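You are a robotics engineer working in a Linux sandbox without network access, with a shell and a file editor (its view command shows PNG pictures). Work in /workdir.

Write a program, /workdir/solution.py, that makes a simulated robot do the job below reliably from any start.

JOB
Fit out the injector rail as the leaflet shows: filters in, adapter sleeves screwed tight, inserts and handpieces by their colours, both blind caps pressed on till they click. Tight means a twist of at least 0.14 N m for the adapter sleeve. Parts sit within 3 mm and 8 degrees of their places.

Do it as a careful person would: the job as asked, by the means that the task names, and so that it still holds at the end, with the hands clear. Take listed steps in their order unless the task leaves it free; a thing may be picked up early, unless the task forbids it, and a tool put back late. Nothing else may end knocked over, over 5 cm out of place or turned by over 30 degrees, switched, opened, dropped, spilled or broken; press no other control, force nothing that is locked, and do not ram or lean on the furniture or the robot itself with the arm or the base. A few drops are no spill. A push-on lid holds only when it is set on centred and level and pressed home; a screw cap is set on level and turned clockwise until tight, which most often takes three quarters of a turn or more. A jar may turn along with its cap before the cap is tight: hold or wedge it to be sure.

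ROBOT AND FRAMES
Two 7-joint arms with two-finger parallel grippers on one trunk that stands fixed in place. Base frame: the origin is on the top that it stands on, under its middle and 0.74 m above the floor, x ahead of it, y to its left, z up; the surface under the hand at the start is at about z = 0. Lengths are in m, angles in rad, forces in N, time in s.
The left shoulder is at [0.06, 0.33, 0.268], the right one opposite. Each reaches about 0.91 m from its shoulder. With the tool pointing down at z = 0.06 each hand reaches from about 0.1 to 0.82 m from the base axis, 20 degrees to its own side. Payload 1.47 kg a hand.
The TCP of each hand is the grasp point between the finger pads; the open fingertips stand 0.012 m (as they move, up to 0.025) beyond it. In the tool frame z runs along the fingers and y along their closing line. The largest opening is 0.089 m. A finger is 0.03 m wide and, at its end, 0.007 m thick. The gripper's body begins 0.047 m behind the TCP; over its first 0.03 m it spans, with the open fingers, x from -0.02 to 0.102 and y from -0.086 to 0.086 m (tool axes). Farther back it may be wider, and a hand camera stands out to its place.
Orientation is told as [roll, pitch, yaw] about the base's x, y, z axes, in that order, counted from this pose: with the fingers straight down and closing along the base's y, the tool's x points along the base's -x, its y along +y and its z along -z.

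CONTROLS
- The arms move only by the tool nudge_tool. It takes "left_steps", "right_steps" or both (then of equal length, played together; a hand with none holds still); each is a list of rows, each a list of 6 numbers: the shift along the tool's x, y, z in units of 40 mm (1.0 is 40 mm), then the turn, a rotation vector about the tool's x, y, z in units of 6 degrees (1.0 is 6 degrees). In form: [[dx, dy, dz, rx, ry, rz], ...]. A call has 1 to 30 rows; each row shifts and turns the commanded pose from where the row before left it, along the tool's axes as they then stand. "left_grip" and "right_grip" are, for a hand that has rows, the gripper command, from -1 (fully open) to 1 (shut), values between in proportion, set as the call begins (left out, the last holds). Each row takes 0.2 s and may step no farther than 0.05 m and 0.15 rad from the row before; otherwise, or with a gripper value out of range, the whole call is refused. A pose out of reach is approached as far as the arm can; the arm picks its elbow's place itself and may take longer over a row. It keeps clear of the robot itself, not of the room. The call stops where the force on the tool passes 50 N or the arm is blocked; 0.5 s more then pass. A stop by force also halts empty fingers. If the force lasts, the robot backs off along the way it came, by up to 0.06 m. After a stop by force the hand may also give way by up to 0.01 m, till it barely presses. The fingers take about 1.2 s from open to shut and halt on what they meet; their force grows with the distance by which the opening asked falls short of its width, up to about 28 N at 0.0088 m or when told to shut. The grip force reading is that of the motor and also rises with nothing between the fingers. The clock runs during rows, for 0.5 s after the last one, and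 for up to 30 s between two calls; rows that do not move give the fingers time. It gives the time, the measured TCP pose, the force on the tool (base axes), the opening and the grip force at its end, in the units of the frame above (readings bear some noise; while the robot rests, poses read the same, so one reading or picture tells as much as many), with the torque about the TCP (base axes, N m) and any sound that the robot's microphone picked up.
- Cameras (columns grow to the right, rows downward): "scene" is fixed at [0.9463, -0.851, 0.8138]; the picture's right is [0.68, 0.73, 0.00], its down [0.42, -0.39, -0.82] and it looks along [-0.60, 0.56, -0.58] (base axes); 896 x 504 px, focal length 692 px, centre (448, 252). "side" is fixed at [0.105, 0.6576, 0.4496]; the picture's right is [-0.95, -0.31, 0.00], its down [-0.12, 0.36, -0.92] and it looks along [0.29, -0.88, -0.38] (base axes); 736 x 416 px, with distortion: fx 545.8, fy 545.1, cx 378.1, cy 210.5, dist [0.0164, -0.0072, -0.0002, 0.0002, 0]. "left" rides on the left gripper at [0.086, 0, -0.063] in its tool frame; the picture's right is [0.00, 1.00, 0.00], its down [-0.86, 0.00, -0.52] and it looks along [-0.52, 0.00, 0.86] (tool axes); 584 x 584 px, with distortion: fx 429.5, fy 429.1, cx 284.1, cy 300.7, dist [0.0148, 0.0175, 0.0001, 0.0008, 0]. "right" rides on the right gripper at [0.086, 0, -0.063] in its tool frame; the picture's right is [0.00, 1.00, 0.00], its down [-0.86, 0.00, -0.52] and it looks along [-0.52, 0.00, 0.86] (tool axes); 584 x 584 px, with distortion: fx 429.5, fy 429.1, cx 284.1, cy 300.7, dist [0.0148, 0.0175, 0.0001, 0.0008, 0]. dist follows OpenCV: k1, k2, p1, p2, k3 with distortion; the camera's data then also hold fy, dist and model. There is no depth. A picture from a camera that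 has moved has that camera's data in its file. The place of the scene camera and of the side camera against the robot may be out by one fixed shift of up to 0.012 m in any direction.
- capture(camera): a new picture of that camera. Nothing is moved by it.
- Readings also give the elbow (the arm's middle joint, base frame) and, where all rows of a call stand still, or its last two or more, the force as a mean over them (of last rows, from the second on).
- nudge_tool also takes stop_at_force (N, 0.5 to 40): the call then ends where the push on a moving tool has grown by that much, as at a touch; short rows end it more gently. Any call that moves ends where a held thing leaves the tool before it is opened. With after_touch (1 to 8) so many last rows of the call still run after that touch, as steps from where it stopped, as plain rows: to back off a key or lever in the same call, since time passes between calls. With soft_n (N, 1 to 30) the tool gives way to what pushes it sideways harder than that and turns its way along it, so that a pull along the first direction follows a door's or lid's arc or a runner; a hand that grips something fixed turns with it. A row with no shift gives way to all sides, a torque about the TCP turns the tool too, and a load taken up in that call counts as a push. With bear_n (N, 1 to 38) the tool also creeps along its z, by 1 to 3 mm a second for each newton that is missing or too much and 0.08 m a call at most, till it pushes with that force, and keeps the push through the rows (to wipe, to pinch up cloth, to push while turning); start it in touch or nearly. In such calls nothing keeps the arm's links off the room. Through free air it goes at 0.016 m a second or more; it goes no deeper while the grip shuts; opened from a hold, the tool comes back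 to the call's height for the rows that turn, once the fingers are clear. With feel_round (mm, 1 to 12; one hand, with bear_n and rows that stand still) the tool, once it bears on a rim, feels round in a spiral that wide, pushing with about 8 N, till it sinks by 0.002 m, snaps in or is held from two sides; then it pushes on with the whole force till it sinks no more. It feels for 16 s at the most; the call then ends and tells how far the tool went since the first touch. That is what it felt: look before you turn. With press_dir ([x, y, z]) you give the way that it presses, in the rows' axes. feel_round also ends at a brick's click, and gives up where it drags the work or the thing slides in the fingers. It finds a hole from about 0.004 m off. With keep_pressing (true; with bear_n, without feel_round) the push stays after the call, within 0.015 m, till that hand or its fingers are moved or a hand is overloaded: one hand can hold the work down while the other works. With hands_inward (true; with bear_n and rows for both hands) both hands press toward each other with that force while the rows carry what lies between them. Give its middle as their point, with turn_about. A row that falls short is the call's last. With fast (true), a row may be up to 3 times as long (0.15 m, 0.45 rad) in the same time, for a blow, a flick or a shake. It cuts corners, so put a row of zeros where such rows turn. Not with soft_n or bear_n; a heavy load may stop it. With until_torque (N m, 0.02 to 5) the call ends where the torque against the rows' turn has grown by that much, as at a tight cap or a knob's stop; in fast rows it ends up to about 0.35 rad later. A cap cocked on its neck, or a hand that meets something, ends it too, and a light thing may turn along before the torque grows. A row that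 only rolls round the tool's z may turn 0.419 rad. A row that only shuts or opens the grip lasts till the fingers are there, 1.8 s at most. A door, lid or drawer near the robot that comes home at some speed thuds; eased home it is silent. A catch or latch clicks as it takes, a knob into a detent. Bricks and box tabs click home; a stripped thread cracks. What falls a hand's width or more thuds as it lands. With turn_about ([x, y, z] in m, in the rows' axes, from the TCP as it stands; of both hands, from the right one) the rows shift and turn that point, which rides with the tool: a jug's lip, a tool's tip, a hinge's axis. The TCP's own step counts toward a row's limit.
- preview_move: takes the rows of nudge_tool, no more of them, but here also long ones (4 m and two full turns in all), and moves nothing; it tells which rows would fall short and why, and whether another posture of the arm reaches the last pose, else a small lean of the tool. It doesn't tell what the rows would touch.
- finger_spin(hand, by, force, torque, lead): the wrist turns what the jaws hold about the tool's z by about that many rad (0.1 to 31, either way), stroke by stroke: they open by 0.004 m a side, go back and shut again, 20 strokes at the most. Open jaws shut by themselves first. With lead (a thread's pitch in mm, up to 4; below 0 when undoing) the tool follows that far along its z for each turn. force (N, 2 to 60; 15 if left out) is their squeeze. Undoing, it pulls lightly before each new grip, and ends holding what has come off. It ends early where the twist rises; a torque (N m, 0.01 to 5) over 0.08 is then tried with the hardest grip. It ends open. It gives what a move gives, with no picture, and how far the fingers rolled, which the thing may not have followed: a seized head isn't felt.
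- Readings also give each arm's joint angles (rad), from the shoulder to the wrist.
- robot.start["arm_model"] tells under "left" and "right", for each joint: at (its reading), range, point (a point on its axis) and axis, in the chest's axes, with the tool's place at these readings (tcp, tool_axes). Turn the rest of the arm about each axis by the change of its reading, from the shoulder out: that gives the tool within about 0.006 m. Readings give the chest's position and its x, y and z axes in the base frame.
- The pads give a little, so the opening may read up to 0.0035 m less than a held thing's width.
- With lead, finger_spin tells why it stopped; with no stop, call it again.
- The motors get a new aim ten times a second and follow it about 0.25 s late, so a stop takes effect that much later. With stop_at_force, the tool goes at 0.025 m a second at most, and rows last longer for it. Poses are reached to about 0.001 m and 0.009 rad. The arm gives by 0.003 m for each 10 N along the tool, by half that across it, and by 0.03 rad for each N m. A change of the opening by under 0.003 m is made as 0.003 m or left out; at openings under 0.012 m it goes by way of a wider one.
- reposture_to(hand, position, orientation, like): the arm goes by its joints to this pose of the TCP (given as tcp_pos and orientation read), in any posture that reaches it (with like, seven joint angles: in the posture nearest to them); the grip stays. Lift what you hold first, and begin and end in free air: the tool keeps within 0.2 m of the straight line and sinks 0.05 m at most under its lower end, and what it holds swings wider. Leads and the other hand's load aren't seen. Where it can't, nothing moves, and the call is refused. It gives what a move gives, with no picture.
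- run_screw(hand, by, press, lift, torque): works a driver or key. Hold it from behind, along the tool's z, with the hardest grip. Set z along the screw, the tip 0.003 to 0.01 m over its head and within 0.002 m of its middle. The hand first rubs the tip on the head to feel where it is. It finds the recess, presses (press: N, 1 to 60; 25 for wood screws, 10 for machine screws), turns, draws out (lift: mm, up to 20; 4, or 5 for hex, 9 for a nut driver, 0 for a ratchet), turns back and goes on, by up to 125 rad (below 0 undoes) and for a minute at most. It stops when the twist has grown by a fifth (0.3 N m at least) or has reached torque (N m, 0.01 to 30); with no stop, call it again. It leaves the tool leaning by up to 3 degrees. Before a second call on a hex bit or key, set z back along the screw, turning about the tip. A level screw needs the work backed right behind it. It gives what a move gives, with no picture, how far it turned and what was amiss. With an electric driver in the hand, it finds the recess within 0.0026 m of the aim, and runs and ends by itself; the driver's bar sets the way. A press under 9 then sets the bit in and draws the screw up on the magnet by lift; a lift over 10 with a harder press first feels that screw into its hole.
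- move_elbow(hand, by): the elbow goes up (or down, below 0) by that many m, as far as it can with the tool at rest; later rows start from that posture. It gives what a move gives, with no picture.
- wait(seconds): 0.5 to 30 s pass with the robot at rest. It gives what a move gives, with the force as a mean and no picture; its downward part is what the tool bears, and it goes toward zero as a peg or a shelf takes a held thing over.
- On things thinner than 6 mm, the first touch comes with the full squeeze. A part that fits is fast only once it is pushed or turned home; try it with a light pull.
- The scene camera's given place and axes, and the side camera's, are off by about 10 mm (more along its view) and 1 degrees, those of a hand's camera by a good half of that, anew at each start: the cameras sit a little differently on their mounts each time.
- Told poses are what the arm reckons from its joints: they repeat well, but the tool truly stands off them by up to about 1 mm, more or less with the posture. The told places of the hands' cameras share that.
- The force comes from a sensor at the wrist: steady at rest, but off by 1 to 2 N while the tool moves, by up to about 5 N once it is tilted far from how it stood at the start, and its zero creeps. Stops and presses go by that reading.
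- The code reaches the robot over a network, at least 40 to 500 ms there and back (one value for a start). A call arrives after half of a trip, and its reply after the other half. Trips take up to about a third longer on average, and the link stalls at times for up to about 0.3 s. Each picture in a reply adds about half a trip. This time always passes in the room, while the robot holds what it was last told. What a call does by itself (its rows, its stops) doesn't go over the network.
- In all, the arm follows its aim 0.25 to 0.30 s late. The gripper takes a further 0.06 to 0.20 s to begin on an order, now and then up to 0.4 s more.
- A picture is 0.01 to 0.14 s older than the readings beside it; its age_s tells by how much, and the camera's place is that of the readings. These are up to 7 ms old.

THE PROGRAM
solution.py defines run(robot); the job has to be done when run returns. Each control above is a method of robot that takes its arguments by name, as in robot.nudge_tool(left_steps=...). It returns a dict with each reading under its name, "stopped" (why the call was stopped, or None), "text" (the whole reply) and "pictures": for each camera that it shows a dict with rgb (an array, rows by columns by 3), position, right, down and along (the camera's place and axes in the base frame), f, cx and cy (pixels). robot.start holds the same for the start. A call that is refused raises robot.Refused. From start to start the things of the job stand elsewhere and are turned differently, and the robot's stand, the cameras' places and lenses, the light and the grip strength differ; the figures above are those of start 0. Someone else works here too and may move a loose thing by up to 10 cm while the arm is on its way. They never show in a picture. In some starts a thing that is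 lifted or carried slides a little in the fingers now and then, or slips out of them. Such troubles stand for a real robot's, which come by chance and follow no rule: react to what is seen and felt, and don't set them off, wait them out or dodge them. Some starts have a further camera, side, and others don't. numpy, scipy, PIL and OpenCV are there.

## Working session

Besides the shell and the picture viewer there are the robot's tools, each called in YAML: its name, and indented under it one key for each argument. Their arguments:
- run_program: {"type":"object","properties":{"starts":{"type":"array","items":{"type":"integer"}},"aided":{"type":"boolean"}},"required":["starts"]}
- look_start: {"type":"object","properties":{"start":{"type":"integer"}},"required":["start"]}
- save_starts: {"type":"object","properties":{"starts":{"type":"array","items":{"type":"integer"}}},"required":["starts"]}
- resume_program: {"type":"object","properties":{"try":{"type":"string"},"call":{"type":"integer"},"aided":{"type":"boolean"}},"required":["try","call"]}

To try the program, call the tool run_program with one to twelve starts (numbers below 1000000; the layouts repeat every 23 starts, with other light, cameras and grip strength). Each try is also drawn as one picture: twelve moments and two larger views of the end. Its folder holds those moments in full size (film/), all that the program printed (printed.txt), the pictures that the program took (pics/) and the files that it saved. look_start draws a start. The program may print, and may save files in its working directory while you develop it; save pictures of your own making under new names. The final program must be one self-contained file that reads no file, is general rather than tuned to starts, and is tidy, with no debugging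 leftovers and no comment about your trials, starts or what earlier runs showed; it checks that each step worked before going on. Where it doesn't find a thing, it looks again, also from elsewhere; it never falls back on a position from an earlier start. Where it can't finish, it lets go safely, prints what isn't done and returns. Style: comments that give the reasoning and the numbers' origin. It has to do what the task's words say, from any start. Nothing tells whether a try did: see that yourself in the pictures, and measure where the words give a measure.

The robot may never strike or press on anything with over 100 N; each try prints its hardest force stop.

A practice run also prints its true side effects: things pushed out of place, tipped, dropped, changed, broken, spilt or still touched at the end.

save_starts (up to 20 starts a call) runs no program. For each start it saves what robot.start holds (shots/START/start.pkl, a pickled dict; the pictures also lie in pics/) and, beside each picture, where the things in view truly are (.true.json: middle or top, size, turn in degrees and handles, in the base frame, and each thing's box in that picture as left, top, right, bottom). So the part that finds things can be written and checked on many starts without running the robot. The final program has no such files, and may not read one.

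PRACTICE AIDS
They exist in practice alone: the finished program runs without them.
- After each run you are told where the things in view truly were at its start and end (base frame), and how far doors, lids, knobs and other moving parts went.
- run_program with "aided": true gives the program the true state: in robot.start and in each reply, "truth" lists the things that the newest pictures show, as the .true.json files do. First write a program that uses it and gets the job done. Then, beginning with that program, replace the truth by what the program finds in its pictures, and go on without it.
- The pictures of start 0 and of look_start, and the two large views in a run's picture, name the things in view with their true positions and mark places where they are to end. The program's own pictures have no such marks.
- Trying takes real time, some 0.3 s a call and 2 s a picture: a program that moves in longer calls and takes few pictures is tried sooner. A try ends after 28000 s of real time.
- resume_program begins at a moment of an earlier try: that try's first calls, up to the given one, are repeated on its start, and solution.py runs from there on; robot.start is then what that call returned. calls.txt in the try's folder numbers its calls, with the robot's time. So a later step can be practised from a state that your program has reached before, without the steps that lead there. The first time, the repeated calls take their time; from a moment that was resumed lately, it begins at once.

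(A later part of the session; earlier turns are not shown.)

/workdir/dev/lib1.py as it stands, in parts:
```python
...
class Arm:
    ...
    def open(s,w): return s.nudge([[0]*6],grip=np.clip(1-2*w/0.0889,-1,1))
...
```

View /workdir/tmp/m0.png

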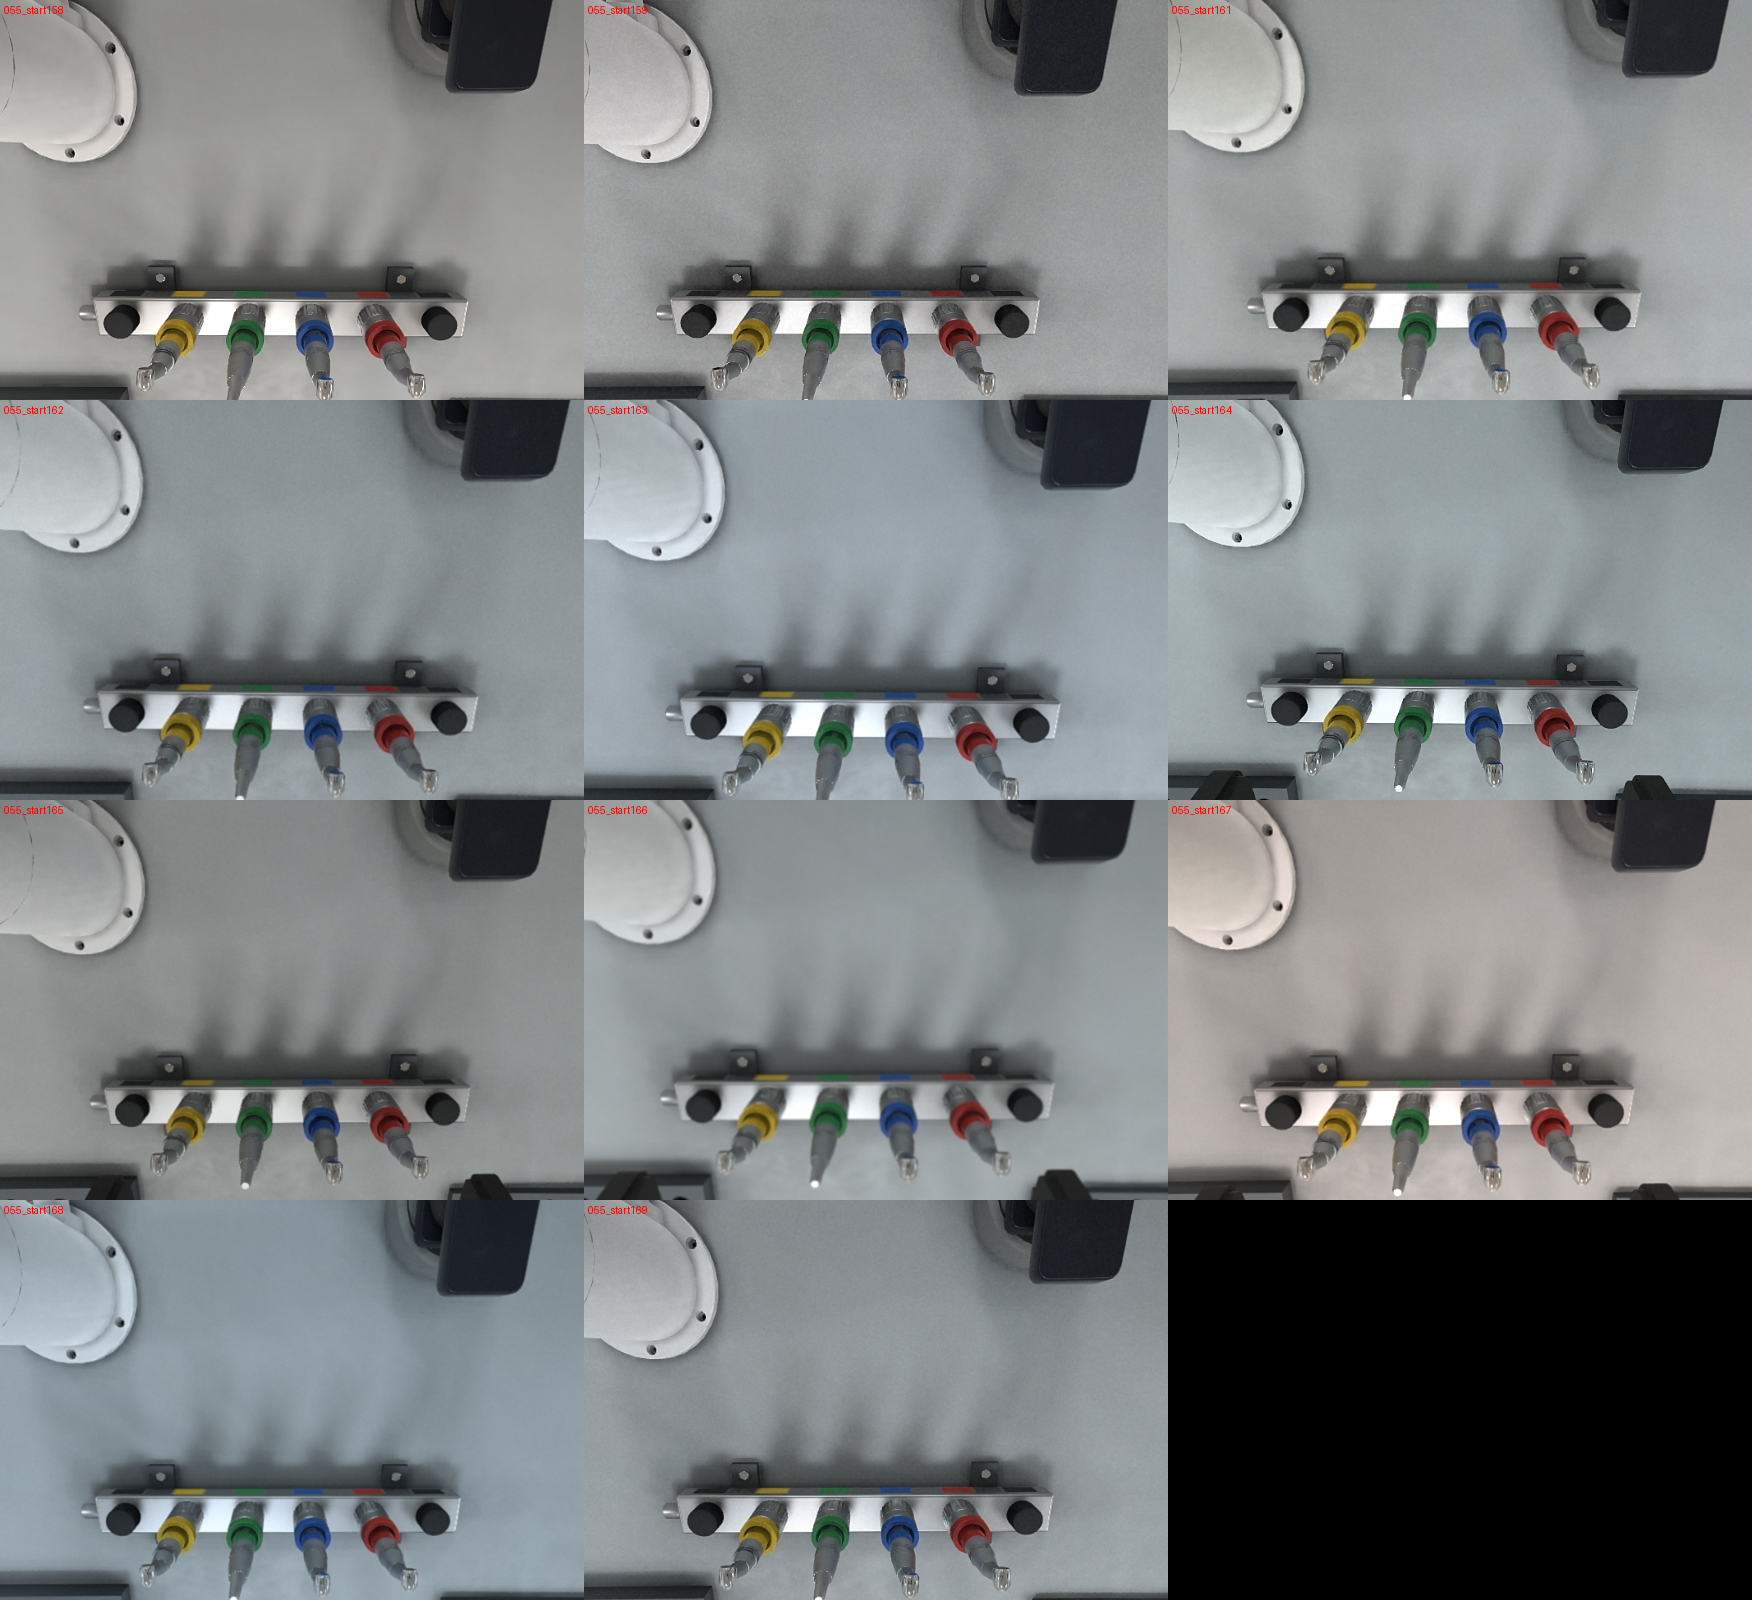

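```bash
cd /workdir && python3 -c "
import glob
from PIL import Image, ImageDraw
fs=sorted(glob.glob('runs/055_start161/pics/*.png'),key=lambda f:int(f.split('/')[-1].split('_')[0]))
fs=[f for f in fs if 590<int(f.split('/')[-1].split('_')[0])<=632][-8:]
im=Image.new('RGB',(440*4,440*2))
for i,f in enumerate(fs):
    p=Image.open(f).convert('RGB').resize((440,440)); ImageDraw.Draw(p).text((4,4),f.split('/')[-1],fill=(255,0,0)); im.paste(p,(440*(i%4),440*(i//4)))
im.save('tmp/m1.png')"; for r in runs/05[345]_*; do echo "$r: $(cut -c1-60 $r/printed.txt | tr '\n' '|')"; done; sed -n 535,568p runs/055_start161/calls.txt | tr '\n' ';'
```

```text
runs/053_start147: 
runs/053_start148: red insert: the fingers did not close on it|red insert: things have been moved|
runs/053_start149: cap: it is not where it was|green insert: it slipped out of the fingers|red handpiece: it does not lie as it seemed to from afar|green handpiece: it slid in the fingers|
runs/053_start150: 
runs/053_start151: cap: it is not where it was|blue insert: the right arm did not get through: stopped in r|
runs/053_start252: cap: it is not where it was|green insert: it does not lie as it seemed to from afar|yellow handpiece: the left arm refused: it found no way ther|yellow handpiece: the left arm refused: it found no way ther|
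runs/054_start152: sleeve: it slipped out of the fingers|sleeve: it slipped out of the fingers|
runs/054_start153: 
runs/054_start154: sleeve: the fingers did not close on it|sleeve: things have been moved|
runs/054_start155: 
runs/054_start156: sleeve: it is not where it was|
runs/054_start157: sleeve: the right arm refused: it found no way there; nothin|
runs/055_start158: sleeve: it slipped out of the fingers|sleeve: the fingers met something on the way down|sleeve: it does not lie as it seemed to from afar|
runs/055_start159: sleeve: it is not where it was|
runs/055_start161: cap: it is not where it was|cap: the right arm did not get through: stopped in row 1 (ri|cap: the fingers did not close on it|cap: the right arm did not get through: stopped in row 1 (ri|green insert: it slipped out of the fingers|
runs/055_start162: sleeve: the right arm can't reach all of the way|sleeve: the right arm can't reach all of the way|sleeve: it slipped out of the fingers|sleeve: the left arm refused: it found no way there; nothing|
runs/055_start163: sleeve: the fingers did not close on it|sleeve: things have been moved|
runs/055_start164: 
runs/055_start165: 
runs/055_start166: sleeve: it is not where it was|red handpiece: it does not lie as it seemed to from afar|
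runs/055_start167: sleeve: it slipped out of the fingers|
runs/055_start168: 
runs/055_start169: sleeve: it is not where it was|
535 1434.8 s nudge_tool;536 1437.4 s nudge_tool;537 1439.3 s nudge_tool;538 1440.3 s nudge_tool;539 1442.2 s nudge_tool;540 1443.2 s nudge_tool;541 1444.9 s nudge_tool;542 1445.0 s capture;543 1447.5 s nudge_tool;544 1450.5 s reposture_to;545 1450.6 s capture;546 1452.4 s preview_move;547 1453.5 s nudge_tool;548 1454.7 s nudge_tool;549 1455.8 s nudge_tool;550 1455.9 s capture;551 1462.0 s nudge_tool;552 1463.4 s nudge_tool;553 1464.5 s nudge_tool;554 1470.1 s nudge_tool;555 1470.3 s capture;556 1471.4 s nudge_tool;557 1475.3 s nudge_tool;558 1476.8 s nudge_tool;559 1476.9 s capture;560 1478.0 s nudge_tool;561 1482.1 s nudge_tool;562 1500.5 s nudge_tool;563 1502.4 s nudge_tool;564 1504.0 s nudge_tool;565 1505.9 s nudge_tool;566 1506.0 s capture;567 1507.8 s nudge_tool;568 1509.3 s reposture_to;
```

View /workdir/tmp/m1.png

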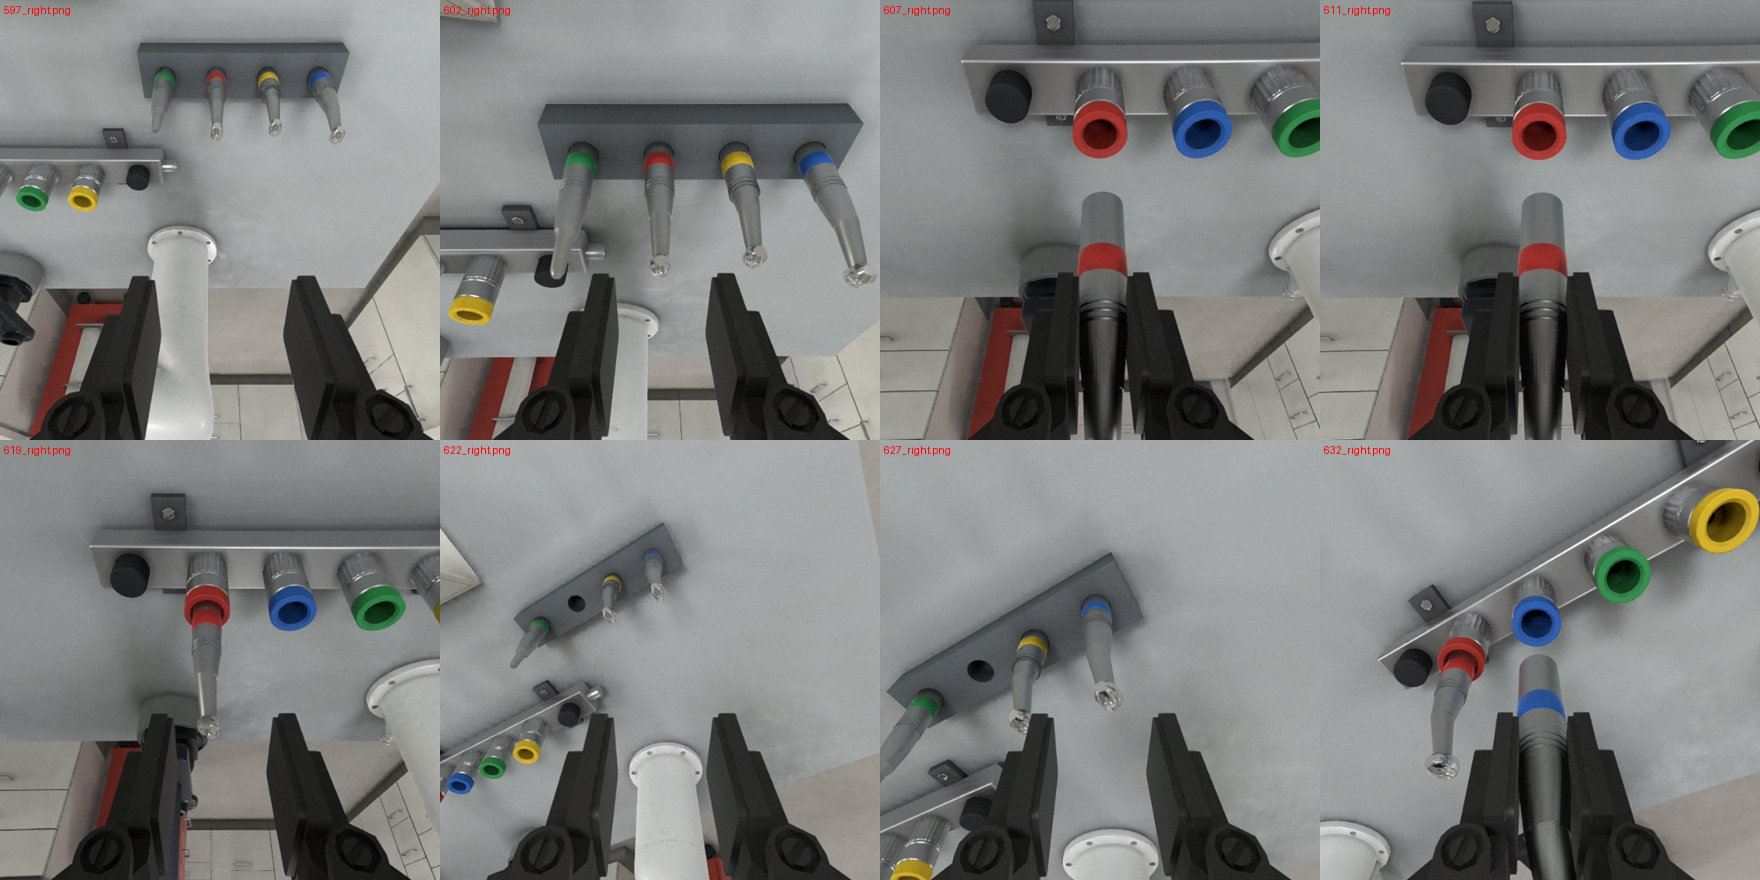

